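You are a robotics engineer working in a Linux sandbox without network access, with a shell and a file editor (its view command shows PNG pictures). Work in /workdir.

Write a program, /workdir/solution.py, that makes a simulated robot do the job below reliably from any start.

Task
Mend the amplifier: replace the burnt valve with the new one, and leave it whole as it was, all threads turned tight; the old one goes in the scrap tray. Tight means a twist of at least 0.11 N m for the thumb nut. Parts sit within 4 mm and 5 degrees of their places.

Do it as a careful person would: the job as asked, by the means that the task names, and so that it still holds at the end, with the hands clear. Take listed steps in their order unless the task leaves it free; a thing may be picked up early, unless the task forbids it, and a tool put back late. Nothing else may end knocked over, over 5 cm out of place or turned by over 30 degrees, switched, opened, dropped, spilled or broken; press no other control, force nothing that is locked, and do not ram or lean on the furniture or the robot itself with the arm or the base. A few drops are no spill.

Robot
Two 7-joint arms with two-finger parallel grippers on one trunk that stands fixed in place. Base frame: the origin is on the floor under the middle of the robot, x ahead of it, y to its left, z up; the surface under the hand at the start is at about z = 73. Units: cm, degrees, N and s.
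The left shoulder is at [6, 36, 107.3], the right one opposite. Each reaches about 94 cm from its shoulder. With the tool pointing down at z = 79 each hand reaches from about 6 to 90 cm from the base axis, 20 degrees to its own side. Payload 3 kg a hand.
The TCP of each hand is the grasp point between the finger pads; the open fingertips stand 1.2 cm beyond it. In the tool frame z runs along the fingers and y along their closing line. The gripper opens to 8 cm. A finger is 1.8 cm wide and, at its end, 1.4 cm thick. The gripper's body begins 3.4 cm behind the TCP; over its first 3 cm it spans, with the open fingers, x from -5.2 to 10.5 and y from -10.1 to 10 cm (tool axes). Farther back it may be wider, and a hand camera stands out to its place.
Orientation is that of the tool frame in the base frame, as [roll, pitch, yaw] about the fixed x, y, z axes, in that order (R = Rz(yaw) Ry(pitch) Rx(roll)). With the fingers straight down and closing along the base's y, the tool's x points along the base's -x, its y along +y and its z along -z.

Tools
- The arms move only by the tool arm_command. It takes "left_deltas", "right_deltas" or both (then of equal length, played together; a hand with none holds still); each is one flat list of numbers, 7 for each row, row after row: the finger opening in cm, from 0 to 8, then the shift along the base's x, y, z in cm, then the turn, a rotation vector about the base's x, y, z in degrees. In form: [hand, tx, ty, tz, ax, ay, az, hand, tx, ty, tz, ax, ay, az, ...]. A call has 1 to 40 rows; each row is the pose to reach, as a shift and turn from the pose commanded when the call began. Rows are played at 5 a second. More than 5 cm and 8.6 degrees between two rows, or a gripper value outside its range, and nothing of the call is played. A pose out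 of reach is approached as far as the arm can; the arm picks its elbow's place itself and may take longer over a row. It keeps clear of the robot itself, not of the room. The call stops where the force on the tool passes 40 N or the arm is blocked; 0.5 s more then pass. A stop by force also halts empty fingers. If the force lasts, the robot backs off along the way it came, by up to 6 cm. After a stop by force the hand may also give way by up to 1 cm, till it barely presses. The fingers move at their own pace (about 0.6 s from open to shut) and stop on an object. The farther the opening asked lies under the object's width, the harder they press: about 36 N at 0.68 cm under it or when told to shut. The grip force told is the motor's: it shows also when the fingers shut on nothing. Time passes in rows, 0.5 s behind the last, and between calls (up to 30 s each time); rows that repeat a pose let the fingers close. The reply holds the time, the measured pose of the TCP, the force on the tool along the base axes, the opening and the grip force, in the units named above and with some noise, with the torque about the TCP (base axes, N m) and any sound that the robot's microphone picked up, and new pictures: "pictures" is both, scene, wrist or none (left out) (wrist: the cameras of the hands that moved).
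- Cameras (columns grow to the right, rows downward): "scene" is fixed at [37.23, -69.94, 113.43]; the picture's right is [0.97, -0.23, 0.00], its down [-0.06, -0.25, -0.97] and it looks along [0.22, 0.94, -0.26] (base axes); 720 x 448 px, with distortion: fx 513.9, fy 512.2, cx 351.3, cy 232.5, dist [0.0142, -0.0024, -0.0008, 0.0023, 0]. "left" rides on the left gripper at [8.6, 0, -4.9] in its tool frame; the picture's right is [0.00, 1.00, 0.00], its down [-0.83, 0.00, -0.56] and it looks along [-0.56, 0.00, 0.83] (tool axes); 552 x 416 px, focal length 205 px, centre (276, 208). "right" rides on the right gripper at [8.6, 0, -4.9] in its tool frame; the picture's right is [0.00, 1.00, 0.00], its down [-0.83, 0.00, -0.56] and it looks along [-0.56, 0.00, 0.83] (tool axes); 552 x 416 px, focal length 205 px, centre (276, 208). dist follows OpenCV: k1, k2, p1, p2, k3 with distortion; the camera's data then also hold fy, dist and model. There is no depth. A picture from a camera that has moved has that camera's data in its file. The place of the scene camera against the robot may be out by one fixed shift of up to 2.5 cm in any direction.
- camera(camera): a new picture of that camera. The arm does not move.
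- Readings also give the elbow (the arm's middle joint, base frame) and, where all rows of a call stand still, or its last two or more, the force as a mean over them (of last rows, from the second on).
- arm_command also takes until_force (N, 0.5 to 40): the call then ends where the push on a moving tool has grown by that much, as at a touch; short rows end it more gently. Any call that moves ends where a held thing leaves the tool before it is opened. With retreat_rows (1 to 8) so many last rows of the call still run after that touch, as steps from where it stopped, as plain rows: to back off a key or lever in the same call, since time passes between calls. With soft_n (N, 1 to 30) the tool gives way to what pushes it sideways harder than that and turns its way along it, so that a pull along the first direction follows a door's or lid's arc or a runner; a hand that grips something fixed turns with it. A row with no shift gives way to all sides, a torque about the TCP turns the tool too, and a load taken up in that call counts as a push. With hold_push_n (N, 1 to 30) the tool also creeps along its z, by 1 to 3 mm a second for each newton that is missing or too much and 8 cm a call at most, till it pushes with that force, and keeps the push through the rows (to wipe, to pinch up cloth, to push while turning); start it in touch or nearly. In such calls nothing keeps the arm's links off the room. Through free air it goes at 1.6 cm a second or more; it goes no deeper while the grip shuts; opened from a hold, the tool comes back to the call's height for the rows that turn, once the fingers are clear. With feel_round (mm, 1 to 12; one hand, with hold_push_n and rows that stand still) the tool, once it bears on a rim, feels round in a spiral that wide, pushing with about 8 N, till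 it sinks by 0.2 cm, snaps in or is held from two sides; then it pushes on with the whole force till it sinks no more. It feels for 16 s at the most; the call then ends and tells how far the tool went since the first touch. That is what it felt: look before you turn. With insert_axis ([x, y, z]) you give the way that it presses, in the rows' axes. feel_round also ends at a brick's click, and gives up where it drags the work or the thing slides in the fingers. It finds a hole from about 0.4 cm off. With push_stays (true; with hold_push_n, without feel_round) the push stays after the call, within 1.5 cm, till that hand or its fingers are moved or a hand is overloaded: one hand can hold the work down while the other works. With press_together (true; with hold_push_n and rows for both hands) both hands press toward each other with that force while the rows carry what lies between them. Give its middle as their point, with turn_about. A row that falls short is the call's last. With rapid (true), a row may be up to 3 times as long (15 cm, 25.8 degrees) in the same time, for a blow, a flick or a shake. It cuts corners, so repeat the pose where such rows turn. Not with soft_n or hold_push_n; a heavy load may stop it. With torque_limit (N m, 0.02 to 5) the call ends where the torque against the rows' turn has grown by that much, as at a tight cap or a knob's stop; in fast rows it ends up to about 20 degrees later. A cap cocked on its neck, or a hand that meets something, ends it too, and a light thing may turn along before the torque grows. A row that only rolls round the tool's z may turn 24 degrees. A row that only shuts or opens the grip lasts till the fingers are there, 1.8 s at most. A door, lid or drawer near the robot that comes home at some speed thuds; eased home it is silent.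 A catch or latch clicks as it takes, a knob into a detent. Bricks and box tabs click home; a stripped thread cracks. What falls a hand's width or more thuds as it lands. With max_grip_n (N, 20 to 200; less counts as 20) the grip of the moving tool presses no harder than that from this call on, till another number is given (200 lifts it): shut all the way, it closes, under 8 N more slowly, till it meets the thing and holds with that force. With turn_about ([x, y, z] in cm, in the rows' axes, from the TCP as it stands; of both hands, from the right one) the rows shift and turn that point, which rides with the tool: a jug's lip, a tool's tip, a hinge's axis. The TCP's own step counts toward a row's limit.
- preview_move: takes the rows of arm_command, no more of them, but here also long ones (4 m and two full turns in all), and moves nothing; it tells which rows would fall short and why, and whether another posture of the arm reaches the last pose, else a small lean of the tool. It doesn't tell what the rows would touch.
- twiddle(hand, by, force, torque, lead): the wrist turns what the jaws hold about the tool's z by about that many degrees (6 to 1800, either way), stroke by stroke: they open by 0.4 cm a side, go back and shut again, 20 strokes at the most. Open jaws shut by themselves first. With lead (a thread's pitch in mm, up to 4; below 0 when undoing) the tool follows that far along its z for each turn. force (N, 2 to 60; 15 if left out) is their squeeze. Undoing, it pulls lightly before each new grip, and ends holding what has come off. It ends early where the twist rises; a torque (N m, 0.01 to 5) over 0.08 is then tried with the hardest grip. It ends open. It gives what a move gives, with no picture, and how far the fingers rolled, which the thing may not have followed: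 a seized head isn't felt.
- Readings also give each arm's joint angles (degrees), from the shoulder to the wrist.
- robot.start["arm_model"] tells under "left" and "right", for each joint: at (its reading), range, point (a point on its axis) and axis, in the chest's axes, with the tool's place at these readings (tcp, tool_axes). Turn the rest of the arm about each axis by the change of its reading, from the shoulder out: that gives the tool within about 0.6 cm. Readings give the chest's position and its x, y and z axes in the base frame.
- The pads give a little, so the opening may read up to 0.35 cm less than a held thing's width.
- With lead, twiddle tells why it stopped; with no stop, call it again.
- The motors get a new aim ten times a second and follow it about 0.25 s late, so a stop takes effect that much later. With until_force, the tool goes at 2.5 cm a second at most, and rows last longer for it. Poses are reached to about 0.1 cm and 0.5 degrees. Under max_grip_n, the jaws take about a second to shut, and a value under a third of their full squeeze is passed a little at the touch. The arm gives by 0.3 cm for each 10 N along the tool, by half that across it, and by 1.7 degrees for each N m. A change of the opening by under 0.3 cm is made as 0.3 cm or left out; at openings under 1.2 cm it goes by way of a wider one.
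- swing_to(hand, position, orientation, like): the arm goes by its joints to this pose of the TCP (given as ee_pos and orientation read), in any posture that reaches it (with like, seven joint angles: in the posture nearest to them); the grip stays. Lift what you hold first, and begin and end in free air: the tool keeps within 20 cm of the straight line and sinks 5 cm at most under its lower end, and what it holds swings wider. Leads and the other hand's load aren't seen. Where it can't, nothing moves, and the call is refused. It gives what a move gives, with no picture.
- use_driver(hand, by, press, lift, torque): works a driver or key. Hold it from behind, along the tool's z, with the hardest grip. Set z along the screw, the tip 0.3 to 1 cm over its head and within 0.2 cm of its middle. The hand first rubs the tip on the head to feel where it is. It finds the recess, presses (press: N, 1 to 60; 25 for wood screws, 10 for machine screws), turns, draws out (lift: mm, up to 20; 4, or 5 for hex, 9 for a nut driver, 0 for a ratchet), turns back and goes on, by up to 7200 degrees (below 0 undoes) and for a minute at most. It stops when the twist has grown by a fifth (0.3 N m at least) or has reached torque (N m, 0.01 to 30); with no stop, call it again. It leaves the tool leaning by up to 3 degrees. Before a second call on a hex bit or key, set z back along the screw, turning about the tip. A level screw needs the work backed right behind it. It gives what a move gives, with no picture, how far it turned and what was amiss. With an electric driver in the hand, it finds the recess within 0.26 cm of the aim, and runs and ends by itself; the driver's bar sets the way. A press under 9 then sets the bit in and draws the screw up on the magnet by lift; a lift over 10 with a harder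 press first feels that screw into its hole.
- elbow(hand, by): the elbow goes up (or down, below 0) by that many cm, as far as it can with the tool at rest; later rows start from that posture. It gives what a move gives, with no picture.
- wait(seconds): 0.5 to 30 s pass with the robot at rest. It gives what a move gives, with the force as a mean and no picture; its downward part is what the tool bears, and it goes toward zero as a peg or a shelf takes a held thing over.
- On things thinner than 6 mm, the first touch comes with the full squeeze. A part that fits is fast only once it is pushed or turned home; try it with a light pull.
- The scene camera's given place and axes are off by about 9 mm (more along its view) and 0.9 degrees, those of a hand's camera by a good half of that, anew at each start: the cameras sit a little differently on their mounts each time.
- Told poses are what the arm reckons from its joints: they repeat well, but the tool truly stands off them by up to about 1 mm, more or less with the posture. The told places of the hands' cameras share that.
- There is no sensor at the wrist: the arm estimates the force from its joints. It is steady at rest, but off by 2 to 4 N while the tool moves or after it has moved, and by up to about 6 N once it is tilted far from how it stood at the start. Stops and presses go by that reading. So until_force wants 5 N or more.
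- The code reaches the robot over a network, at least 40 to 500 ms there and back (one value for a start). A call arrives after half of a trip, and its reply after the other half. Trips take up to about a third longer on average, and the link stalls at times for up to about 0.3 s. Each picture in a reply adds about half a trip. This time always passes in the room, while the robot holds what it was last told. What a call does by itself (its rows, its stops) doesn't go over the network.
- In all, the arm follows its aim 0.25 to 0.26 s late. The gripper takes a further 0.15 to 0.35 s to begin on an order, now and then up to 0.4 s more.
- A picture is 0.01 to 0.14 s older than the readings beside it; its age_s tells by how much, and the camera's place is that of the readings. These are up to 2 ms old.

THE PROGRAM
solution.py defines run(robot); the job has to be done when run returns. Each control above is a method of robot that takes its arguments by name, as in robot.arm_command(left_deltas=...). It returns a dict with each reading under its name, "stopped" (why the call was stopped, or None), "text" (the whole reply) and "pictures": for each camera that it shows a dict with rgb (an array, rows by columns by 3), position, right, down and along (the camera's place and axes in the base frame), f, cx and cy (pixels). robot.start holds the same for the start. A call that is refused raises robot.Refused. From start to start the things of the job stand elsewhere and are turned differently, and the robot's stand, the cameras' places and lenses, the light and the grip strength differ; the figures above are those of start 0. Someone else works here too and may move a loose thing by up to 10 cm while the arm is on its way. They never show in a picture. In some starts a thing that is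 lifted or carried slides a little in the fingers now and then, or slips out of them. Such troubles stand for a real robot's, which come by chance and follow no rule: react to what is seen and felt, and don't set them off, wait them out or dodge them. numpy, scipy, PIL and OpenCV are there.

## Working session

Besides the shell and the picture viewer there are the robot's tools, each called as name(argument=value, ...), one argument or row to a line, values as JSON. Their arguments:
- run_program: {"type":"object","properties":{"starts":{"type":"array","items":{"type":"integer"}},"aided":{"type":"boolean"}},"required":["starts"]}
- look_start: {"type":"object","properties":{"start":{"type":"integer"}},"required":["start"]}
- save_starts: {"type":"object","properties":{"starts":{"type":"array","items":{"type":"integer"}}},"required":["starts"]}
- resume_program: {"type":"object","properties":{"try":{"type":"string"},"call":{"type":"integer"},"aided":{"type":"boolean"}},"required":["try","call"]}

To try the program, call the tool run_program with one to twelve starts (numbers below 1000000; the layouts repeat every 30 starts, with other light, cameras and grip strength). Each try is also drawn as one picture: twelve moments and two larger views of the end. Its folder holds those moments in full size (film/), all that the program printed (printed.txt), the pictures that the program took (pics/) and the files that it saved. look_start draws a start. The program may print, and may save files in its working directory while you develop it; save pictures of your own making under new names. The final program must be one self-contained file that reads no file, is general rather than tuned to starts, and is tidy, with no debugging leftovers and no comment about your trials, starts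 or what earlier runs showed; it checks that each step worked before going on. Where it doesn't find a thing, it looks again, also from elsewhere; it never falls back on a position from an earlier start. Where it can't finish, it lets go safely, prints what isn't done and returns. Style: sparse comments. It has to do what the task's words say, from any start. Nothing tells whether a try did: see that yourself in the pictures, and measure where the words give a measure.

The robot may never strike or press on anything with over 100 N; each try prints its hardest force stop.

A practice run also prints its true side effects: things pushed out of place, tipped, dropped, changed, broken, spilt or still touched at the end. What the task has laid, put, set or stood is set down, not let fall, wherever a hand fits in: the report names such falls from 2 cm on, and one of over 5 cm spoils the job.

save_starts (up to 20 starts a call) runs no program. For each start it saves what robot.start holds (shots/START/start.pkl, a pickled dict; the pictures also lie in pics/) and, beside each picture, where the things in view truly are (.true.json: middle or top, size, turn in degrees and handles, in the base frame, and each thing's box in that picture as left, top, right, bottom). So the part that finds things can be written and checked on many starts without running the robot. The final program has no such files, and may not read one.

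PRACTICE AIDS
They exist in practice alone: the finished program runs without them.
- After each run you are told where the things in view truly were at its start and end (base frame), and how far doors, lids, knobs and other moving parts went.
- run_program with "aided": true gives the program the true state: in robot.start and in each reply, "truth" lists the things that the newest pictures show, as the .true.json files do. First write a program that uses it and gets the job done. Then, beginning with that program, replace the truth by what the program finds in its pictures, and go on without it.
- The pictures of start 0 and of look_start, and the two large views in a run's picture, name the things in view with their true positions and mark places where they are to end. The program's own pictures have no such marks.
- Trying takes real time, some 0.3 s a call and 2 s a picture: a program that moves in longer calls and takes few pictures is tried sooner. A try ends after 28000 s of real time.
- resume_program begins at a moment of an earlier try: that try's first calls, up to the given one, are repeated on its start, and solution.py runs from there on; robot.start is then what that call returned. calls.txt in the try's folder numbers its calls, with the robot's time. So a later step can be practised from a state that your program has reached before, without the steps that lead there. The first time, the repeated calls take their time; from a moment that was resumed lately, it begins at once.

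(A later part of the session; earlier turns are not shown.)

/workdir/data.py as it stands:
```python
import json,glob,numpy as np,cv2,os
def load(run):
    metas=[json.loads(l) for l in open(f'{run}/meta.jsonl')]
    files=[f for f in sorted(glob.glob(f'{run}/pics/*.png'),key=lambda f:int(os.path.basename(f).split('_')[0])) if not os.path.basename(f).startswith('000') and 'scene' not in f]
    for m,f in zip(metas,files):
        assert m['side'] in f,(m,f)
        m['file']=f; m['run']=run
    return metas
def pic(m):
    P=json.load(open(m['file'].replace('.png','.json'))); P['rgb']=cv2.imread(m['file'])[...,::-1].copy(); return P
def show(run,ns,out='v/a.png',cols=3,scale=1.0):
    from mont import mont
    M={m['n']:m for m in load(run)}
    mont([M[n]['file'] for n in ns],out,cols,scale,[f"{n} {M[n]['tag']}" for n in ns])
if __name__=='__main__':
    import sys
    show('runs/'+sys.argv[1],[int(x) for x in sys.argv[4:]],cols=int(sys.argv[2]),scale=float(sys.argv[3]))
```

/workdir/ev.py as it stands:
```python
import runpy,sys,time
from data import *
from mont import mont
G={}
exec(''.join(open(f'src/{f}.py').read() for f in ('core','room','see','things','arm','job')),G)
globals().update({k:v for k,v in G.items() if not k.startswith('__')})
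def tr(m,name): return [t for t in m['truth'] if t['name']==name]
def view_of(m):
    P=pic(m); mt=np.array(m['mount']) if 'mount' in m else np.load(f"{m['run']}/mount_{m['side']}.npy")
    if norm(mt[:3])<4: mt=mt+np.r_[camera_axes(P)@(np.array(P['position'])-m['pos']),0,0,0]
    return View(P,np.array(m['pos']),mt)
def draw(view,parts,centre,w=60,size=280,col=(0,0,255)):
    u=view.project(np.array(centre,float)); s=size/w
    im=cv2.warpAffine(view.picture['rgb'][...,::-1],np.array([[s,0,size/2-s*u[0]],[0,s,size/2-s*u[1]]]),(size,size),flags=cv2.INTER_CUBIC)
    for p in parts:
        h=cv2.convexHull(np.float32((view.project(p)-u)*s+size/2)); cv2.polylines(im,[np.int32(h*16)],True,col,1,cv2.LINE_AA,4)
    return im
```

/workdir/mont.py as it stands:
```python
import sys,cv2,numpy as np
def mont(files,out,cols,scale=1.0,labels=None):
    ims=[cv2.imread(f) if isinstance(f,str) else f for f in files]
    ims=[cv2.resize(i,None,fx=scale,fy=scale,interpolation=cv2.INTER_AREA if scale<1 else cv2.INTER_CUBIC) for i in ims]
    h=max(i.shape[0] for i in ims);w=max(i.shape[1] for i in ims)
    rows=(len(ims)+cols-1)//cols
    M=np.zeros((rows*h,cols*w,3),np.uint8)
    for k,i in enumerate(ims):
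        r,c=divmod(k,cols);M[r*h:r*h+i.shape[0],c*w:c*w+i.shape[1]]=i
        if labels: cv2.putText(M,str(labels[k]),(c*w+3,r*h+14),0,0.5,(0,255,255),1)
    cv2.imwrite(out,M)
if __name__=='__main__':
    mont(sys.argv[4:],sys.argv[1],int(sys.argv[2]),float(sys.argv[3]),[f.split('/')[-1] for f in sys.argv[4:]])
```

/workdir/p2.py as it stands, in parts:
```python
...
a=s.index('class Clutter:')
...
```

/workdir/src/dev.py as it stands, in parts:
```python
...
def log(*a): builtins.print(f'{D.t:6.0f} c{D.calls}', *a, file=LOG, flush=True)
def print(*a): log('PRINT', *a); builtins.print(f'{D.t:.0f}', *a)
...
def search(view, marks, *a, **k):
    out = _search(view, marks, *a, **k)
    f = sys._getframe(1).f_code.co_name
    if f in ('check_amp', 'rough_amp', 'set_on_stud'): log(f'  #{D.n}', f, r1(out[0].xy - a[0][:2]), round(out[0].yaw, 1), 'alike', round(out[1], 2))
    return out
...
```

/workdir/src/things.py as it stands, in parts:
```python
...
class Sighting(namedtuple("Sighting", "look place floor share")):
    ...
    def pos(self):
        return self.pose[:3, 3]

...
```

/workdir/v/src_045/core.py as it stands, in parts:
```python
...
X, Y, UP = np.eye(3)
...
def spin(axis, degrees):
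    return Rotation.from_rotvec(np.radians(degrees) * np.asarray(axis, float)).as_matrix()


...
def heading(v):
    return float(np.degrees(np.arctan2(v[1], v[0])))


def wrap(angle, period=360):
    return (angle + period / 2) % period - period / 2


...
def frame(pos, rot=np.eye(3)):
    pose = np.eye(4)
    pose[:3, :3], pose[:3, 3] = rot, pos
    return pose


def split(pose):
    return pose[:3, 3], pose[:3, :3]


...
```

```bash
cd /workdir; grep -n "" runs/051_start58/log.txt | sed -n '1,200p' | cut -c1-200 | grep -v "torque grew" | awk 'NR>12' | head -110
```

```text
13:   147 c59   DROPPED thumb nut [52.2, -13.6, 78.9] local [-6.5, -22.6, 78.9]
14:   147 c59 PRINT Setback: the thumb nut slipped out of the fingers
15:   160 c67   #18 find right ANY_NUT [58.88, -13.42, 73.8] yaw 0.0 share 0.86 | err [0.98, -0.12] z 75.4 yaw -91.0 tilt 0
16:   160 c67 STEP 3 thumb nut
17:   163 c69   #19 check_amp [-0.02, -0.1] 0.3 alike 0.77
18:   170 c75   #22 find right ANY_NUT [58.93, -13.25, 73.8] yaw 0.0 share 0.88 | err [1.03, 0.05] z 75.4 yaw -91.0 tilt 0
19:   182 c82   #24 inspect 0 NUT [57.74, -13.43, 75.97] yaw 0.0 share 0.61 | err [-0.16, -0.13] z 75.4 yaw -91.0 tilt 0
20:   182 c83    preview every row is in reach 
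21:   190 c87   #25 again NUT [57.79, -13.51, 75.97] yaw 0.0 share 0.93 | err [-0.11, -0.21] z 75.4 yaw -91.0 tilt 0
22:   192 c89   #26 again NUT [57.74, -13.62, 75.97] yaw 0.0 share 0.91 | err [-0.16, -0.32] z 75.4 yaw -91.0 tilt 0
23:   198 c92   grip right thumb nut 1.86 34.7 [57.82, -13.55, 76.62] handy
24:   198 c92   ARMED thumb nut 15.7
25:   204 c96    ['heard: thud']
26:   204 c96   DROPPED thumb nut [61.2, -13.5, 92.9] local [2.6, -22.5, 92.9]
27:   204 c96 PRINT Setback: the thumb nut slipped out of the fingers
28:   215 c102   #27 check_amp [0.1, 0.0] 0.0 alike 0.76
29:   218 c104   #28 find right ANY_NUT [61.02, -13.13, 73.8] yaw 0.0 share 1.00 | err [-0.18, -0.13] z 73.6 yaw -90.0 tilt 0
30:   229 c111   #30 inspect 0 NUT [61.27, -12.98, 73.88] yaw 0.0 share 0.72 | err [0.07, 0.02] z 73.6 yaw -90.0 tilt 0
31:   237 c116   #31 again NUT [61.25, -13.0, 73.88] yaw 0.0 share 0.97 | err [0.05, 0.0] z 73.6 yaw -90.0 tilt 0
32:   239 c118   #32 again NUT [61.26, -12.97, 73.88] yaw 0.0 share 0.97 | err [0.06, 0.03] z 73.6 yaw -90.0 tilt 0
33:   244 c120   grip right thumb nut 1.88 34.8 [61.25, -12.96, 74.43] handy
34:   244 c120   ARMED thumb nut 26.3
35:   253 c125    ['heard: thud, thud']
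36:   253 c125   DROPPED thumb nut [61.4, 0.2, 93.0] local [2.8, -8.8, 93.0]
37:   253 c125 PRINT Setback: the thumb nut slipped out of the fingers
38:   263 c131   #33 check_amp [-0.08, -0.12] 0.3 alike 0.78
39:   271 c137   #36 find right ANY_NUT [64.86, -27.7, 73.8] yaw 0.0 share 1.00
40:   282 c144   #38 inspect 1 ? [65.21, -27.6, 73.42] yaw 0.0 share 0.71
41:   288 c155   #39 berth [47.6, -17.9] 45.0
42:   298 c158   #40 again ? [65.21, -27.6, 73.42] yaw 0.0 share 0.71
43:   300 c160   #41 again ? [65.21, -27.6, 73.42] yaw 0.0 share 0.71
44:   304 c162   grip right thumb nut 1.88 34.8 [65.2, -27.59, 74.3] ([0.0, 0.0, 1.3], 'z', [-0.0, 0.0, -1.0], 'turn', 0)
45:   314 c166    stop right [47.62, -17.94, 74.29] touch
46:   322 c170    POSTURE right True [53.0, -18.0, 97.0] [-42.1, -0.3, 63.3, 134.9, 0.6, 45.4, 20.7]
47:   322 c171   #42 find right ANY_NUT [47.36, -18.11, 73.8] yaw 0.0 share 1.00 | err [-0.24, -0.11] z 73.6 yaw -124.0 tilt 180
48:   330 c175    POSTURE right True [47.0, -18.0, 96.0] [-35.3, -13.1, 59.2, 144.2, 16.6, 44.2, -48.9]
49:   334 c178   #44 inspect 1 ? [47.66, -17.96, 73.42] yaw 0.0 share 0.78 | err [0.06, 0.04] z 73.6 yaw -124.0 tilt 180
50:   345 c182    swing right
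51:   348 c186   #45 berth [52.1, -19.4] 90.0
52:   356 c189   #46 again ? [47.66, -17.96, 73.42] yaw 0.0 share 0.78 | err [0.06, 0.04] z 73.6 yaw -124.0 tilt 180
53:   358 c191   #47 again ? [47.66, -17.96, 73.42] yaw 0.0 share 0.78 | err [0.06, 0.04] z 73.6 yaw -124.0 tilt 180
54:   363 c193   grip right thumb nut 1.84 35.5 [47.67, -17.71, 74.57] ([0.0, 0.2, 1.6], 'z', [-0.0, 0.42, -0.91], 'turn', 73)
55:   371 c196    POSTURE right True [51.0, -19.0, 81.0] [127.5, 98.6, -62.9, 145.9, 143.4, 43.0, -209.1]
56:   371 c196    resid right [-0.36, 0.21, -0.0] [6.1, 2.9, -3.4] [51.0, -19.0, 81.0] q [127.5, 98.6, -62.9, 145.9, 143.4, 43.0, -209.1]
57:   372 c197    resid right [-0.37, 0.3, -0.01] [5.5, 2.9, -3.4] [51.0, -19.0, 81.0] q [127.6, 98.6, -62.9, 145.7, 142.6, 42.5, -208.8]
58:   372 c197 PRINT Setback: the right hand did not get where it was sent
59:   378 c200    resid right [-0.3, 0.39, 0.11] [4.7, 2.7, -3.4] [51.0, -19.0, 81.0] q [127.6, 98.7, -63.0, 145.5, 141.7, 42.1, -208.5]
60:   379 c201    resid right [-0.38, 0.47, 0.12] [3.8, 2.4, -3.5] [51.0, -19.0, 81.0] q [127.9, 98.8, -62.8, 145.3, 141.1, 41.1, -208.2]
61:   379 c201 PRINT Setback: the right hand did not get where it was sent
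62:   385 c204    resid right [-0.38, 0.45, 0.0] [3.5, 2.1, -2.9] [51.0, -19.0, 81.0] q [128.2, 99.2, -62.5, 145.3, 141.7, 41.1, -208.8]
63:   386 c205    resid right [-0.46, 0.52, 0.08] [2.8, 2.0, -3.0] [51.0, -19.0, 81.0] q [128.4, 99.1, -62.5, 145.3, 140.8, 40.6, -208.5]
64:   386 c205 PRINT Setback: the right hand did not get where it was sent
65:   392 c208    resid right [-0.45, 0.51, 0.0] [2.8, 1.9, -3.0] [51.0, -19.0, 81.0] q [128.5, 99.1, -62.5, 145.3, 140.8, 40.6, -208.5]
66:   393 c209    resid right [-0.46, 0.52, -0.01] [2.1, 1.9, -2.9] [51.0, -19.0, 81.0] q [128.5, 99.2, -62.5, 145.1, 140.2, 40.2, -208.3]
67:   393 c209 PRINT Setback: the right hand did not get where it was sent
68:   399 c212    resid right [-0.39, 0.6, 0.09] [1.8, 1.5, -3.0] [51.0, -19.0, 81.0] q [128.6, 99.4, -62.4, 144.9, 140.0, 39.7, -208.2]
69:   400 c213    resid right [-0.4, 0.6, 0.1] [1.8, 1.5, -3.0] [51.0, -19.0, 81.0] q [128.2, 98.7, -62.5, 144.8, 140.1, 39.2, -208.9]
70:   402 c214    resid right [-0.53, 0.74, 0.21] [1.4, 1.8, -3.4] [51.0, -19.0, 79.0] q [127.4, 98.7, -60.3, 142.7, 141.2, 37.0, -208.6]
71:   403 c215    resid right [-0.54, 0.74, 0.22] [1.4, 1.8, -3.4] [51.0, -19.0, 79.0] q [127.4, 98.7, -60.3, 142.7, 141.2, 37.0, -208.6]
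72:   403 c215 PRINT Setback: the right hand did not get where it was sent
73:   409 c218    resid right [-0.54, 0.74, 0.0] [1.4, 1.8, -3.4] [51.0, -19.0, 79.0] q [127.4, 98.7, -60.3, 142.7, 141.2, 37.0, -208.6]
74:   410 c219    resid right [-0.54, 0.76, 0.08] [1.1, 1.4, -3.4] [51.0, -19.0, 79.0] q [127.6, 98.9, -60.2, 142.7, 141.2, 36.6, -208.6]
75:   410 c219 PRINT Setback: the right hand did not get where it was sent
76:   416 c222    resid right [-0.54, 0.76, 0.0] [1.1, 1.4, -3.4] [51.0, -19.0, 79.0] q [127.6, 98.9, -60.2, 142.7, 141.2, 36.5, -208.5]
77:   417 c223    resid right [-0.54, 0.76, 0.0] [1.1, 1.4, -3.4] [51.0, -19.0, 79.0] q [127.6, 98.9, -60.2, 142.7, 141.2, 36.5, -208.5]
78:   417 c223 PRINT Setback: the right hand did not get where it was sent
79:   423 c226    resid right [-0.62, 0.82, 0.12] [0.4, 1.4, -3.4] [51.0, -19.0, 79.0] q [127.8, 98.8, -60.2, 142.7, 140.3, 36.0, -208.3]
80:   424 c227    resid right [-0.61, 0.81, 0.11] [0.4, 1.4, -3.5] [51.0, -19.0, 79.0] q [127.8, 98.8, -60.2, 142.7, 140.3, 36.1, -208.3]
81:   424 c227 PRINT Setback: the right hand did not get where it was sent
82:   430 c230    resid right [-0.6, 0.83, 0.09] [0.5, 1.4, -3.5] [51.0, -19.0, 79.0] q [127.8, 98.7, -60.3, 142.8, 140.2, 36.1, -208.3]
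83:   431 c231    resid right [-0.6, 0.83, 0.09] [0.4, 1.4, -3.5] [51.0, -19.0, 79.0] q [127.8, 98.7, -60.3, 142.8, 140.2, 36.1, -208.3]
84:   431 c231 PRINT Setback: the right hand did not get where it was sent
85:   437 c234    resid right [-0.63, 0.79, 0.09] [0.1, 1.0, -2.9] [51.0, -19.0, 79.0] q [128.2, 99.1, -60.2, 142.9, 140.7, 36.1, -208.8]
86:   438 c235    resid right [-0.61, 0.82, 0.05] [0.2, 1.1, -3.2] [51.0, -19.0, 79.0] q [128.0, 99.0, -60.2, 142.8, 140.5, 36.1, -208.6]
87:   438 c235 PRINT Setback: the right hand did not get where it was sent
88:   445 c238    resid right [-0.59, 0.81, 0.11] [0.2, 1.2, -3.2] [51.0, -19.0, 79.0] q [128.1, 98.9, -60.4, 142.9, 140.3, 36.2, -208.6]
89:   446 c239    resid right [-0.59, 0.81, 0.1] [0.2, 1.1, -3.2] [51.0, -19.0, 79.0] q [128.1, 98.9, -60.4, 142.9, 140.4, 36.2, -208.6]
90:   446 c239 PRINT Setback: the right hand did not get where it was sent
91:   452 c242    resid right [-0.59, 0.81, 0.0] [0.2, 1.1, -3.2] [51.0, -19.0, 79.0] q [128.1, 98.9, -60.4, 142.9, 140.4, 36.2, -208.6]
92:   453 c243    resid right [-0.61, 0.83, 0.11] [-0.2, 1.5, -3.1] [51.0, -19.0, 79.0] q [127.9, 98.7, -60.6, 143.0, 139.5, 36.4, -208.5]
93:   453 c243 PRINT Setback: the right hand did not get where it was sent
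94:   459 c246    resid right [-0.6, 0.82, 0.0] [-0.2, 1.4, -3.1] [51.0, -19.0, 79.0] q [128.0, 98.7, -60.6, 143.0, 139.5, 36.3, -208.5]
95:   460 c247    resid right [-0.6, 0.82, 0.07] [-0.5, 1.0, -3.2] [51.0, -19.0, 79.0] q [128.1, 98.8, -60.5, 142.9, 139.4, 35.8, -208.4]
96:   460 c247 PRINT Setback: the right hand did not get where it was sent
97:   466 c250    resid right [-0.6, 0.82, 0.0] [-0.5, 1.1, -3.2] [51.0, -19.0, 80.0] q [128.1, 98.9, -60.5, 142.9, 139.4, 35.9, -208.4]
98:   467 c251    resid right [-0.6, 0.82, 0.0] [-0.5, 1.1, -3.2] [51.0, -19.0, 80.0] q [128.1, 98.9, -60.5, 142.9, 139.4, 35.9, -208.4]
99:   467 c251 PRINT Setback: the right hand did not get where it was sent
100:   473 c254    resid right [-0.6, 0.82, 0.12] [-0.5, 1.1, -3.2] [51.0, -19.0, 80.0] q [128.2, 98.8, -60.6, 143.0, 139.3, 35.9, -208.4]
101:   474 c255    resid right [-0.59, 0.82, 0.11] [-0.5, 1.1, -3.2] [51.0, -19.0, 80.0] q [128.2, 98.8, -60.6, 143.0, 139.3, 35.9, -208.4]
102:   474 c255 PRINT Setback: the right hand did not get where it was sent
103:   480 c258    resid right [-0.58, 0.81, 0.1] [-0.5, 1.1, -3.2] [51.0, -19.0, 80.0] q [128.2, 98.7, -60.8, 143.1, 139.2, 36.0, -208.4]
104:   481 c259    resid right [-0.58, 0.82, 0.1] [-0.5, 1.1, -3.2] [51.0, -19.0, 80.0] q [128.2, 98.7, -60.7, 143.1, 139.2, 36.0, -208.4]
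105:   481 c259 PRINT Setback: the right hand did not get where it was sent
106:   487 c262    resid right [-0.58, 0.82, 0.0] [-0.5, 1.1, -3.2] [51.0, -19.0, 80.0] q [128.2, 98.7, -60.7, 143.1, 139.2, 36.0, -208.4]
107:   488 c263    resid right [-0.6, 0.83, 0.09] [-0.5, 1.1, -3.2] [51.0, -19.0, 80.0] q [128.2, 98.7, -60.9, 143.2, 139.0, 36.1, -208.4]
108:   488 c263 PRINT Setback: the right hand did not get where it was sent
109:   494 c266    resid right [-0.59, 0.83, 0.0] [-0.5, 1.1, -3.2] [51.0, -19.0, 80.0] q [128.2, 98.7, -60.9, 143.2, 139.1, 36.1, -208.4]
110:   495 c267    resid right [-0.66, 0.9, 0.12] [-0.5, 1.1, -3.2] [51.0, -19.0, 80.0] q [128.4, 98.5, -60.9, 143.3, 138.8, 36.0, -208.3]
111:   495 c267 PRINT Setback: the right hand did not get where it was sent
112:   495 c267 STEP 4 thumb nut
113:   504 c270 REFUSED swing_to it found no way there; nothing moved
114:   504 c270 PRINT Setback: it found no way there; nothing moved
115:   524 c276    resid right [0.22, 0.28, 0.06] [4.3, 1.7, -4.6] [51.0, -19.0, 80.0] q [125.7, 98.0, -62.1, 143.3, 142.3, 38.7, -209.0]
116:   525 c277    resid right [0.17, 0.35, 0.03] [3.6, 1.6, -4.2] [51.0, -19.0, 80.0] q [126.0, 98.3, -62.0, 143.3, 142.1, 38.6, -209.3]
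117:   525 c277 PRINT Setback: the right hand did not get where it was sent
118:   531 c280    resid right [0.1, 0.43, 0.09] [3.0, 1.6, -4.2] [51.0, -19.0, 80.0] q [126.2, 98.2, -62.0, 143.3, 141.3, 38.1, -209.0]
119:   532 c281    resid right [0.02, 0.51, 0.08] [3.0, 1.6, -4.1] [51.0, -19.0, 80.0] q [126.4, 98.1, -61.9, 143.3, 141.2, 38.0, -208.9]
120:   532 c281 PRINT Setback: the right hand did not get where it was sent
121:   538 c284    resid right [-0.04, 0.56, 0.11] [2.2, 1.5, -3.6] [51.0, -19.0, 80.0] q [126.7, 98.2, -61.9, 143.4, 140.8, 38.0, -209.2]
122:   539 c285    resid right [-0.13, 0.47, 0.11] [2.2, 1.5, -3.6] [51.0, -19.0, 80.0] q [126.8, 98.2, -61.8, 143.6, 141.0, 38.0, -209.3]
```

```bash
cd /workdir && cat > lg2.py <<'E'
# python3 lg2.py RUN_startS t0 t1 -> compact log
import sys,re
for l in open(f'runs/{sys.argv[1]}/log.txt'):
    try: t=float(l.split()[0])
    except: print(l.rstrip()); continue
    if not float(sys.argv[2])<=t<=float(sys.argv[3]) or any(w in l for w in ('torque grew','check_amp','ARMED','firm','heard','again','preview','POSTURE',' hold ',' find ')): continue
    l=re.sub(r'\s+',' ',l).replace('PRINT Setback:','!').replace('thumb nut','nut').replace(', ',',')
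    print(l[:150])
E
python3 lg2.py 051_start47 125 745; echo; python3 lg2.py 051_start73 125 485
```

```text
 130 c56 DROPPED nut [66.2,-8.4,78.8] local [2.6,-22.5,78.8] 
 130 c56 ! the nut slipped out of the fingers 
 140 c62 STEP 3 nut 
 154 c73 #21 inspect 0 NUT [66.12,-8.29,73.88] yaw 0.0 share 0.75 | err [0.02,0.01] z 73.6 yaw -86.0 tilt 0 
 159 c79 #22 berth [55.6,-14.4] 0.0 
 169 c86 grip right nut 1.86 40.1 [66.16,-8.27,74.66] ([0.0,0.0,1.6],'z',[0.37,0.21,-0.9],'turn',0) 
 178 c90 stop right [55.7,-14.43,74.62] touch 
 194 c102 #27 inspect 0 NUT [55.67,-14.47,73.88] yaw 0.0 share 0.86 | err [0.07,0.03] z 73.6 yaw -86.0 tilt 0 
 208 c112 grip right nut 1.83 40.1 [55.64,-14.44,74.38] handy 
 216 c117 DROPPED nut [66.3,0.7,93.0] local [2.7,-13.4,93.0] 
 216 c117 ! the nut slipped out of the fingers 
 240 c132 #33 inspect 0 NUT [66.34,-1.52,73.88] yaw 0.0 share 0.76 | err [0.04,0.08] z 73.6 yaw -85.0 tilt 0 
 247 c138 #34 berth [54.1,-12.9] 0.0 
 257 c145 stop right [66.41,-2.87,77.63] touch 
 257 c145 ! the fingers met something on their way in 
 273 c151 swing right 
 291 c162 #40 inspect 0 NUT [66.34,-1.57,73.88] yaw 0.0 share 0.75 | err [0.04,0.03] z 73.6 yaw -85.0 tilt 0 
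 298 c170 #41 berth [54.1,-15.9] -45.0 
 309 c176 stop right [66.41,-1.55,74.94] touch 
 309 c176 ! the fingers met something on their way in 
 335 c191 #47 inspect 0 NUT [66.3,-1.57,73.88] yaw 0.0 share 0.78 | err [0.0,0.03] z 73.6 yaw -85.0 tilt 0 
 353 c195 stop right [66.36,-1.54,75.52] touch 
 360 c198 dragged nut [66.3,-9.59,77.38] [66.3,-9.57,73.88] 
 360 c198 ! the nut lay where no hand could grasp it 
 384 c213 #51 inspect 0 NUT [66.55,-8.64,73.88] yaw 0.0 share 0.78 | err [0.05,0.06] z 73.6 yaw -85.0 tilt 0 
 399 c223 grip right nut 1.83 40.5 [66.49,-8.66,74.39] handy 
 401 c224 stop right [66.49,-8.65,76.93] the held thing left the tool; the commanded pose is now the measured o 
 401 c224 ! the nut slipped out of the fingers 
 425 c239 #57 inspect 1 ? [69.14,-7.15,73.42] yaw 0.0 share 0.61 
 441 c243 stop right [69.15,-7.08,77.44] touch 
 446 c246 dragged nut [65.65,-9.17,79.22] [65.68,-9.15,73.42] 
 446 c246 ! the nut lay where no hand could grasp it 
 468 c261 #61 inspect 1 ? [68.38,-7.22,73.42] yaw 0.0 share 0.70 | err [0.08,0.08] z 73.6 yaw -64.0 tilt 180 
 484 c265 stop right [68.48,-7.16,77.42] touch 
 491 c268 dragged nut [64.4,-14.15,79.18] [64.38,-14.15,73.42] 
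 491 c268 ! the nut lay where no hand could grasp it 
 515 c285 #66 inspect 1 ? [66.37,-7.63,73.42] yaw 0.0 share 0.81 | err [0.07,0.07] z 73.6 yaw -78.0 tilt 180 
 520 c290 #67 berth [52.6,-8.4] 135.0 
 529 c297 stop right [65.9,-8.51,77.63] touch 
 529 c297 ! the fingers met something on their way in 
 552 c312 #73 inspect 1 ? [66.37,-7.68,73.42] yaw 0.0 share 0.82 | err [0.07,0.02] z 73.6 yaw -78.0 tilt 180 
 556 c320 #74 berth [54.1,-12.9] 90.0 
 566 c327 stop right [65.8,-8.7,77.68] touch 
 566 c327 ! the fingers met something on their way in 
 589 c342 #80 inspect 1 ? [66.38,-7.68,73.42] yaw 0.0 share 0.80 | err [0.08,0.02] z 73.6 yaw -78.0 tilt 180 
 605 c346 stop right [66.33,-7.7,75.54] touch 
 610 c349 dragged nut [69.81,-5.75,77.33] [69.85,-5.68,73.42] 
 610 c349 ! the nut lay where no hand could grasp it 
 633 c364 #84 inspect 1 ? [68.4,-6.53,73.42] yaw 0.0 share 0.82 | err [-0.0,-0.03] z 73.6 yaw -79.0 tilt 180 
 640 c369 #85 berth [52.6,-8.4] 0.0 
 651 c376 grip right nut 1.89 40.1 [68.35,-6.52,74.35] ([0.0,0.0,1.3],'z',[0.0,0.0,-1.0],'turn',0) 
 660 c380 stop right [52.61,-8.37,74.35] touch 
 678 c392 #90 inspect 1 ? [52.62,-8.37,73.42] yaw 0.0 share 0.77 | err [0.02,0.03] z 73.6 yaw -79.0 tilt 180 
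 685 c399 #91 berth [48.1,-9.9] -45.0 
 696 c406 grip right nut 1.83 39.5 [52.69,-8.23,74.6] ([0.1,0.2,1.6],'z',[0.21,0.36,-0.91],'turn',73) 
 707 c411 stop right [49.23,-9.62,74.64] touch 
 724 c423 #96 inspect 0 NUT [49.69,-9.46,73.88] yaw 0.0 share 0.86 | err [-0.01,0.04] z 73.6 yaw -41.0 tilt 0 
 736 c432 grip right nut 1.86 39.8 [49.71,-9.45,74.39] handy 
 744 c437 DROPPED nut [66.3,-1.6,92.9] local [2.7,-15.7,92.9] 
 744 c437 ! the nut slipped out of the fingers 

 130 c58 DROPPED nut [47.6,-13.5,78.9] local [-11.0,-22.5,78.9] 
 130 c58 ! the nut slipped out of the fingers 
 142 c66 STEP 3 nut 
 165 c87 #27 inspect 1 ? [50.25,-18.94,73.42] yaw 0.0 share 0.68 
 171 c92 #28 berth [47.6,-13.5] 90.0 
 182 c99 grip right nut 1.87 31.7 [50.26,-18.79,74.61] ([0.0,0.2,1.6],'z',[0.0,0.42,-0.91],'turn',73) 
 195 c104 stop right [46.47,-13.45,74.48] touch 
 223 c123 #36 inspect 0 NUT [46.02,-13.4,73.88] yaw 0.0 share 0.82 | err [0.02,-0.0] z 73.6 yaw -122.0 tilt 0 
 236 c133 grip right nut 1.84 31.7 [45.97,-13.38,74.41] handy 
 243 c137 DROPPED nut [61.1,-13.6,90.5] local [2.5,-22.5,90.5] 
 243 c137 ! the nut slipped out of the fingers 
 263 c152 #42 inspect 0 NUT [61.26,-13.54,73.88] yaw 0.0 share 0.80 | err [0.06,0.06] z 73.6 yaw -122.0 tilt 0 
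 270 c159 #43 berth [52.1,-19.5] 45.0 
 280 c166 grip right nut 1.87 32.0 [61.28,-13.52,74.59] ([0.0,0.0,1.6],'z',[0.36,0.21,-0.91],'turn',0) 
 288 c170 stop right [52.11,-19.41,74.58] touch 
 311 c185 #49 inspect 2 ? [53.43,-10.73,74.0] yaw 194.0 share 0.45 | err [1.33,8.77] z 73.6 yaw -72.0 tilt 0 
 330 c188 swing right 
 338 c191 stop right [53.54,-10.7,76.01] touch 
 345 c194 dragged nut [46.54,-6.75,77.85] [46.5,-6.73,74.0] 
 345 c194 ! the nut lay where no hand could grasp it 
 369 c211 #54 inspect 0 NUT [52.14,-19.49,73.88] yaw 0.0 share 0.77 | err [0.04,0.01] z 73.6 yaw -72.0 tilt 0 
 381 c220 grip right nut 1.87 32.0 [52.12,-19.52,74.39] handy 
 387 c224 DROPPED nut [61.2,-13.6,92.9] local [2.6,-22.5,92.9] 
 387 c224 ! the nut slipped out of the fingers 
 408 c239 #60 inspect 0 NUT [61.19,-13.57,73.88] yaw 0.0 share 0.80 | err [-0.01,0.03] z 73.6 yaw -71.0 tilt 0 
 414 c244 #61 berth [50.6,-16.5] 45.0 
 424 c251 grip right nut 1.87 32.1 [61.18,-13.62,74.59] ([0.0,0.0,1.6],'z',[0.37,0.21,-0.91],'turn',0) 
 432 c255 stop right [50.61,-16.43,74.61] touch 
 462 c276 #70 inspect 0 NUT [50.7,-16.4,73.88] yaw 0.0 share 0.84 | err [0.0,0.0] z 73.6 yaw -27.0 tilt 0 
 479 c286 grip right nut 1.91 32.2 [50.69,-16.43,74.39] handy 
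 482 c289 stop right [58.28,-14.37,78.71] the held thing left the tool; the commanded pose is now the measured o 
 482 c289 ! the nut slipped out of the fingers 
```

```bash
cd /workdir && python3 lg2.py 051_start132 300 1290 | cut -c1-130; echo; python3 lg2.py 051_start83 935 960; grep -B4 -A2 "40 N\|passed" runs/051_start101/log.txt | cut -c1-150 | head -12
```

```text
 302 c168 DROPPED nut [61.2,-13.4,92.9] local [2.5,-22.4,92.9] 
 302 c168 ! the nut slipped out of the fingers 
 324 c183 #46 inspect 0 NUT [61.31,-13.34,73.88] yaw 0.0 share 0.81 | err [0.01,0.06] z 73.6 yaw -33.0 tilt 0 
 339 c193 grip right nut 1.86 36.1 [61.39,-13.32,74.44] handy 
 345 c197 DROPPED nut [61.2,-13.5,92.9] local [2.6,-22.5,92.9] 
 345 c197 ! the nut slipped out of the fingers 
 372 c214 #53 inspect 0 NUT [71.43,-13.62,73.88] yaw 0.0 share 0.57 | err [0.23,0.08] z 74.0 yaw 114.0 tilt 0 
 390 c218 stop right [71.49,-13.56,76.01] touch 
 400 c221 dragged nut [81.84,-19.69,77.79] [81.82,-19.62,73.88] 
 400 c221 ! the nut lay where no hand could grasp it 
 442 c250 ! what looked like a nut is not one,or has moved 
 485 c277 ! what looked like a nut is not one,or has moved 
 593 c345 ! what looked like a nut is not one,or has moved 
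 675 c393 swing left 
 712 c415 ! what looked like a nut is not one,or has moved 
 816 c479 ! what looked like a nut is not one,or has moved 
 886 c520 swing left 
 907 c534 #167 inspect 0 NUT [57.29,-14.56,73.88] yaw 0.0 share 0.57 | err [1.49,-14.76] z 89.5 yaw -90.0 tilt 0 
 917 c542 stop right [57.36,-14.54,76.11] touch 
 917 c542 ! the fingers met something on their way in 
 1020 c603 #192 inspect 1 ? [57.34,-14.42,73.42] yaw 0.0 share 0.51 | err [1.54,-14.62] z 89.5 yaw -90.0 tilt 0 
 1028 c615 #193 berth [44.6,-17.9] -90.0 
 1045 c622 stop right [57.08,-13.84,76.34] touch 
 1045 c622 ! the fingers met something on their way in 
 1120 c667 swing left 
 1133 c676 #216 inspect 1 ? [57.39,-14.45,73.42] yaw 0.0 share 0.56 | err [1.59,-14.65] z 89.5 yaw -90.0 tilt 0 
 1150 c680 stop right [57.43,-14.44,76.1] touch 
 1155 c683 dragged nut [60.8,-16.47,77.91] [60.85,-16.45,73.42] 
 1155 c683 ! the nut lay where no hand could grasp it 
 1256 c746 #241 inspect 2 ? [60.75,-12.38,74.0] yaw 180.0 share 0.52 | err [4.95,-12.58] z 89.5 yaw -90.0 tilt 0 
 1271 c750 stop right [60.87,-12.4,76.07] touch 
 1280 c753 dragged nut [71.19,-18.43,77.9] [71.14,-18.38,74.0] 
 1280 c753 ! the nut lay where no hand could grasp it 

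 952 c499 resid left [-0.0,0.09,-0.03] [-0.0,-0.1,9.9] [61.0,8.0,90.0] q [-37.6,87.5,92.9,106.2,-86.8,92.1,-208.7] 
 952 c500 resid left [-0.0,0.09,-0.02] [-0.0,-0.1,9.9] [61.0,8.0,90.0] q [-37.6,87.4,92.9,106.2,-86.8,92.1,-208.7] 
 952 c500 ! the left hand did not get where it was sent 
   997 c544   #113 berth [45.0, 31.5] -90.0
  1003 c547   #114 again ? [54.37, 30.56, 73.98] yaw 222.0 share 0.68 | err [-0.13, -0.14] z 74.0 yaw -45.0 tilt 90
  1004 c549   #115 again ? [54.37, 30.56, 73.98] yaw 222.0 share 0.68 | err [-0.13, -0.14] z 74.0 yaw -45.0 tilt 90
  1009 c551   grip left thumb nut 1.28 38.2 [54.39, 30.6, 74.33] ([0.0, 0.0, 1.3], 'z', [0.01, -0.0, -1.0], 'turn', 0)
  1018 c555    stop left [45.08, 31.44, 74.33] the force on the tool passed its limit at 40 N (the readings are from 
  1025 c560   #116 find left ANY_NUT [45.16, 31.51, 73.8] yaw 0.0 share 0.95 | err [0.16, 0.01] z 74.0 yaw 0.0 tilt 90
  1034 c567   #118 inspect 3 ? [45.11, 31.21, 73.98] yaw 270.0 share 0.75 | err [0.11, -0.29] z 74.0 yaw 0.0 tilt 90
```

```bash
cd /workdir && cat > t47.py <<'E'
from ev import *
ims=[];labs=[]
for run,ns,c in (('051_start132',(165,166,167),(57.3,-14.5,74)),('051_start73',(47,48,49),(53.4,-10.7,74)),('051_start132',(51,52,53),(71.3,-13.6,74)),('051_start47',(55,56,57),(69.1,-7.1,74))):
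    M={m['n']:m for m in load('runs/'+run)}
    for n in ns:
        ims.append(draw(view_of(M[n]),[],c,w=120,size=240)); labs.append(f'{run[9:]} {n}')
mont(ims,'v/a.png',6,1,labs)
E
python3 t47.py
```

```text
(no output)
```

View /workdir/v/a.png

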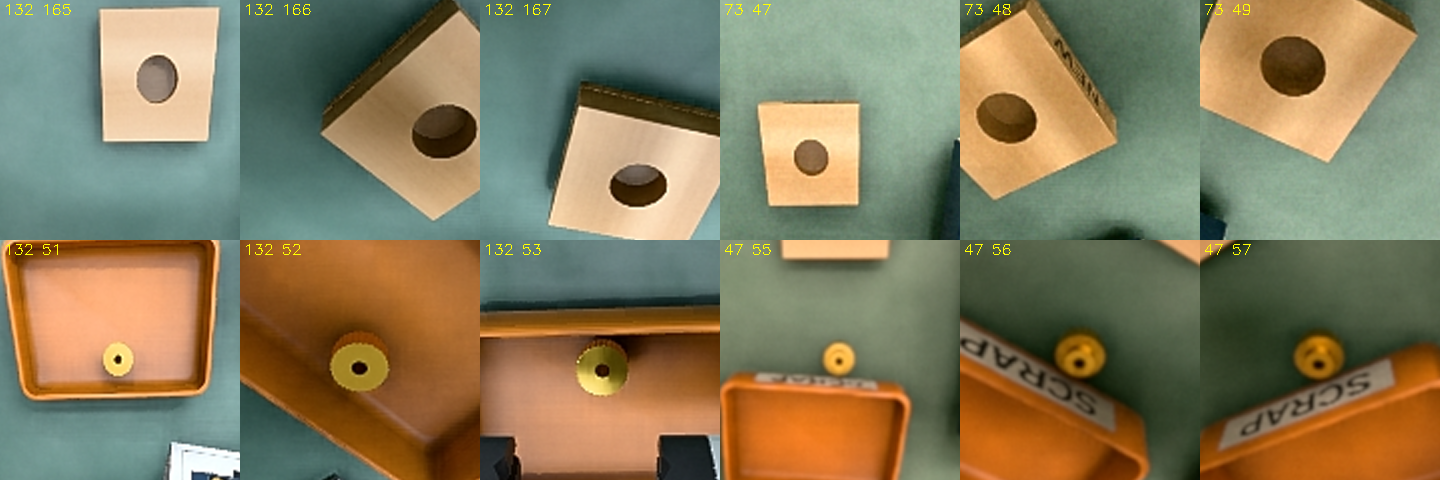

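```bash
cd /workdir && cat t44.py; grep -h " inspect " runs/05[01]_*/log.txt | python3 -c "
import sys,re
R=[]
for l in sys.stdin:
    s=float(re.search(r'share ([\d.]+)',l)[1]); e=re.search(r'err \[(\S+), (\S+)\]',l)
    R.append((s,'?' if not e else 'T' if abs(float(e[1]))+abs(float(e[2]))<1.5 else 'F'))
print(' '.join(f'{s}{k}' for s,k in sorted(R) if s<0.72), len(R))"
```

```text
# nook grasps: best grasp's clearance to the true holder
from ev import *
import sys,re
class R: start=None
for run in sorted(sum((glob.glob(f'runs/{a}_start*') for a in sys.argv[1:]),[])):
    M=load(run); L=open(run+'/log.txt').read().splitlines()
    finds={int(re.search(r'#(\d+)',l)[1]):l for l in L if ' find ' in l and 'ANY_NUT' in l}
    hold=[t for m in M for t in tr(m,'valve holder')][0]; HB=Block(Place(hold['centre'],hold['yaw']),(-3,3),(-3,3),74.8)
    for i,m in enumerate(M[:-2]):
        if m['n'] in finds and M[i+1]['tag'].startswith('inspect') and M[i+2]['tag'].startswith('inspect'):
            p=np.array(eval(re.search(r'\[[^\]]*\]',finds[m['n']])[0]))
            T=[t for x in M[i:i+3] for t in tr(x,'thumb nut')]; t=min(T,key=lambda t:norm(t['centre']-p)) if T else None
            if not(t and apart(t['centre'],p)<1): continue
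            vs=[view_of(x) for x in M[i:i+3]]
            rough=Sighting(ANY_NUT,Place(p),p[2]-.8,1); tri=triangulate(vs,rough)
            clear=[v for v in vs if search(v,ANY_NUT.marks,tri.pos,.3,.3,[0])[1]>.75]; seen=resting_nut(clear,tri)
            J=Job.__new__(Job); A=Arm.__new__(Arm); A.sign=1 if m['side']=='left' else -1; A.shoulder=np.array([6,36*A.sign]); A.amp=Place(m['amp'],m['amp'][2])
            J.nuts=[Part('n',ANY_NUT,NUT_BODY,A,(x,y,0,PLATE)) for x,y,_ in STUDS]; J.cage=Part('c',CAGE,CAGE_BODY,A,(0,0,-90,79.2))
            tray=TRAY.spot(vs[0],seen.pos,14); obs=(tray_walls(tray.place) if tray else [])+J.surroundings(A,vs,J.nuts[0],seen)
            gs=A.ranked(seen.look.grasps,seen.hand_pose,obs)[:3]
            print(run[9:],m['n'],np.round(A.amp.local(seen.pos)[:2],1),len(clear),'cls',[l is seen.look for l in RESTING_NUTS].index(True),t['tilt'],'%.2f'%seen.share,'err',np.round(seen.pos[:2]-t['centre'][:2],2),[(round(g.cost,1),round(float(clearance(obs,carry(seen.hand_pose(g),hand(3)))),2),round(float(clearance([HB],carry(seen.hand_pose(g),hand(3)))),2)) for g in gs[:2]],flush=True)
0.45F 0.47F 0.5T 0.5T 0.51F 0.51F 0.51F 0.51T 0.52F 0.52T 0.54T 0.54T 0.55T 0.55T 0.56F 0.56T 0.56T 0.57F 0.57T 0.57T 0.57T 0.57T 0.58F 0.61? 0.61T 0.62T 0.63T 0.64T 0.64T 0.65T 0.66T 0.67T 0.67T 0.68? 0.68T 0.68T 0.68T 0.68T 0.68T 0.68T 0.69T 0.69T 0.7T 0.7T 0.7T 0.7T 0.71? 0.71T 0.71T 0.71T 0.71T 0.71T 146
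```

```bash
cd /workdir && cat > t48.py <<'E'
from ev import *
import pickle
S=pickle.load(open('shots/0/start.pkl','rb')); print(S['arm_model']['right'])
E
python3 t48.py | cut -c1-1200
```

```text
{'at': [15.8, 15.39, 4.0, 92.61, -1.12, 72.03, 20.02], 'range': [[-164.0, 164.0], [-99.0, 99.0], [-164.0, 164.0], [6.0, 174.0], [-164.0, 164.0], [-33.0, 179.0], [-209.0, 119.0]], 'point': [[6.0, -36.0, 0.0], [6.0, -36.0, 0.0], [14.07, -33.72, 30.47], [21.55, -31.0, 28.28], [58.32, -17.79, 24.29], [58.32, -17.79, 24.29], [66.59, -14.78, 13.59]], 'axis': [[0.0, 0.0, 1.0], [-0.2724, 0.9622, 0.0], [0.2553, 0.0723, 0.9642], [-0.3363, 0.9416, 0.0185], [0.8939, 0.3254, -0.3083], [-0.342, 0.9397, 0.0], [0.0002, 0.0001, -1.0]], 'slides': [False, False, False, False, False, False, False], 'tcp': [66.59, -14.78, 3.59], 'tool_axes': [[-1.0, 0.0003, -0.0002], [0.0003, 1.0, 0.0001], [0.0002, 0.0001, -1.0]]}
```

```bash
cd /workdir && cat > t48.py <<'E'
from ev import *
import pickle,re
S=pickle.load(open('shots/0/start.pkl','rb'))
def fk(side,q):
    A=S['arm_model'][side]; T=np.eye(4)
    for a,p,ax,qq in zip(A['at'],A['point'],A['axis'],q):
        T=T@frame(np.array(p),spin(np.array(ax)/norm(ax),qq-a))@frame(-np.array(p))
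    T=T@frame(A['tcp'],np.array(A['tool_axes']).T); T[2,3]+=107.3; return T
def wrist(side,pos,rot,k=1.0):
    sg=1 if side=='left' else -1
    w=pos-20*rot[:,2]-[6,36*sg,107.3]
    f=w/norm(w)-k*UP*np.sqrt(max(0,1-(norm(w)/82)**2))
    f/=norm(f)
    n=np.cross(rot[:,2],f)@rot
    return wrap(np.degrees(np.arctan2(-n[0],-n[1]))+45)-45, np.degrees(np.arccos(f@rot[:,2]))
def old(side,pos,rot):
    sg=1 if side=='left' else -1
    return wrap(sg*(heading(rot[:,1])-90-heading(pos[:2]-[6,36*sg]))+45)-45
if __name__=='__main__':
    R=[]
    for run in glob.glob('runs/05[01]_*')+glob.glob('runs/04[05]_*'):
        for l in open(run+'/meta.jsonl'):
            m=json.loads(l); R.append((m['side'],np.array(m['pos']),np.array(m['rot']),m['q']))
    print(len(R))
    for s,q in (('right',[127.5,98.6,-62.9,145.9,143.4,43.0,-209.1]),('left',[-37.6,87.5,92.9,106.2,-86.8,92.1,-208.7])):
        T=fk(s,q); print(T[:3,3].round(1),T[:3,2].round(2),'old',old(s,*split(T)),'new',wrist(s,*split(T)))
    for side in ('left','right'):
      for name,sel in (('vert',lambda r:r[2][2,2]<-.99),('tilt',lambda r:r[2][2,2]>=-.99)):
        Q=[r for r in R if r[0]==side and sel(r)]
        for k in (.6,1.,1.4):
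            e=np.array([[wrap(old(*r[:3])-r[3][6]),wrap(wrist(*r[:3],k)[0]-r[3][6]),wrap(-wrist(*r[:3],k)[0]-r[3][6]),wrist(*r[:3],k)[1]-r[3][5]] for r in Q])
            print(side,name,len(Q),k,np.percentile(e,(5,50,95),axis=0).T.round(0).tolist())
E
python3 t48.py
```

```text
Traceback (most recent call last):
  File "/workdir/t48.py", line 23, in <module>
    m=json.loads(l); R.append((m['side'],np.array(m['pos']),np.array(m['rot']),m['q']))
                                                                               ~^^^^^
KeyError: 'q'
```

```bash
cd /workdir && sed -i "s/+glob.glob('runs\/04\[05\]_\*')/+glob.glob('runs\/045_*')/" t48.py && python3 t48.py
```

```text
4124
[ 50.6 -19.1  80.6] [ 0.71  0.03 -0.7 ] old -155.8319729707215 new (np.float64(-46.00096149672575), np.float64(18.66682833594766))
[60.8  7.8 90.2] [ 0.  0. -1.] old 109.82595670416725 new (np.float64(-109.84792287714906), np.float64(58.570180560254535))
left vert 1671 0.6 [[-19.0, -6.0, 13.0], [-102.0, -7.0, 162.0], [-19.0, -6.0, 13.0], [14.0, 27.0, 42.0]]
left vert 1671 1.0 [[-19.0, -6.0, 13.0], [-102.0, -7.0, 162.0], [-19.0, -6.0, 13.0], [5.0, 12.0, 30.0]]
left vert 1671 1.4 [[-19.0, -6.0, 13.0], [-102.0, -7.0, 162.0], [-19.0, -6.0, 13.0], [-7.0, 1.0, 22.0]]
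left tilt 26 0.6 [[-53.0, 18.0, 63.0], [-157.0, 2.0, 139.0], [-28.0, 12.0, 25.0], [20.0, 27.0, 40.0]]
left tilt 26 1.0 [[-53.0, 18.0, 63.0], [-150.0, 2.0, 134.0], [-24.0, 5.0, 30.0], [11.0, 17.0, 31.0]]
left tilt 26 1.4 [[-53.0, 18.0, 63.0], [-143.0, 2.0, 129.0], [-20.0, -2.0, 30.0], [3.0, 11.0, 24.0]]
right vert 2314 0.6 [[-22.0, -6.0, 9.0], [-22.0, -6.0, 9.0], [-96.0, -33.0, 149.0], [15.0, 23.0, 38.0]]
right vert 2314 1.0 [[-22.0, -6.0, 9.0], [-22.0, -6.0, 9.0], [-96.0, -33.0, 149.0], [5.0, 10.0, 26.0]]
right vert 2314 1.4 [[-22.0, -6.0, 9.0], [-22.0, -6.0, 9.0], [-96.0, -33.0, 149.0], [-5.0, -0.0, 17.0]]
right tilt 113 0.6 [[-80.0, 10.0, 56.0], [-47.0, -10.0, 31.0], [-174.0, 38.0, 175.0], [16.0, 34.0, 49.0]]
right tilt 113 1.0 [[-80.0, 10.0, 56.0], [-60.0, -15.0, 21.0], [-176.0, -1.0, 167.0], [7.0, 25.0, 45.0]]
right tilt 113 1.4 [[-80.0, 10.0, 56.0], [-77.0, -14.0, 19.0], [-170.0, -26.0, 164.0], [-0.0, 18.0, 44.0]]
```

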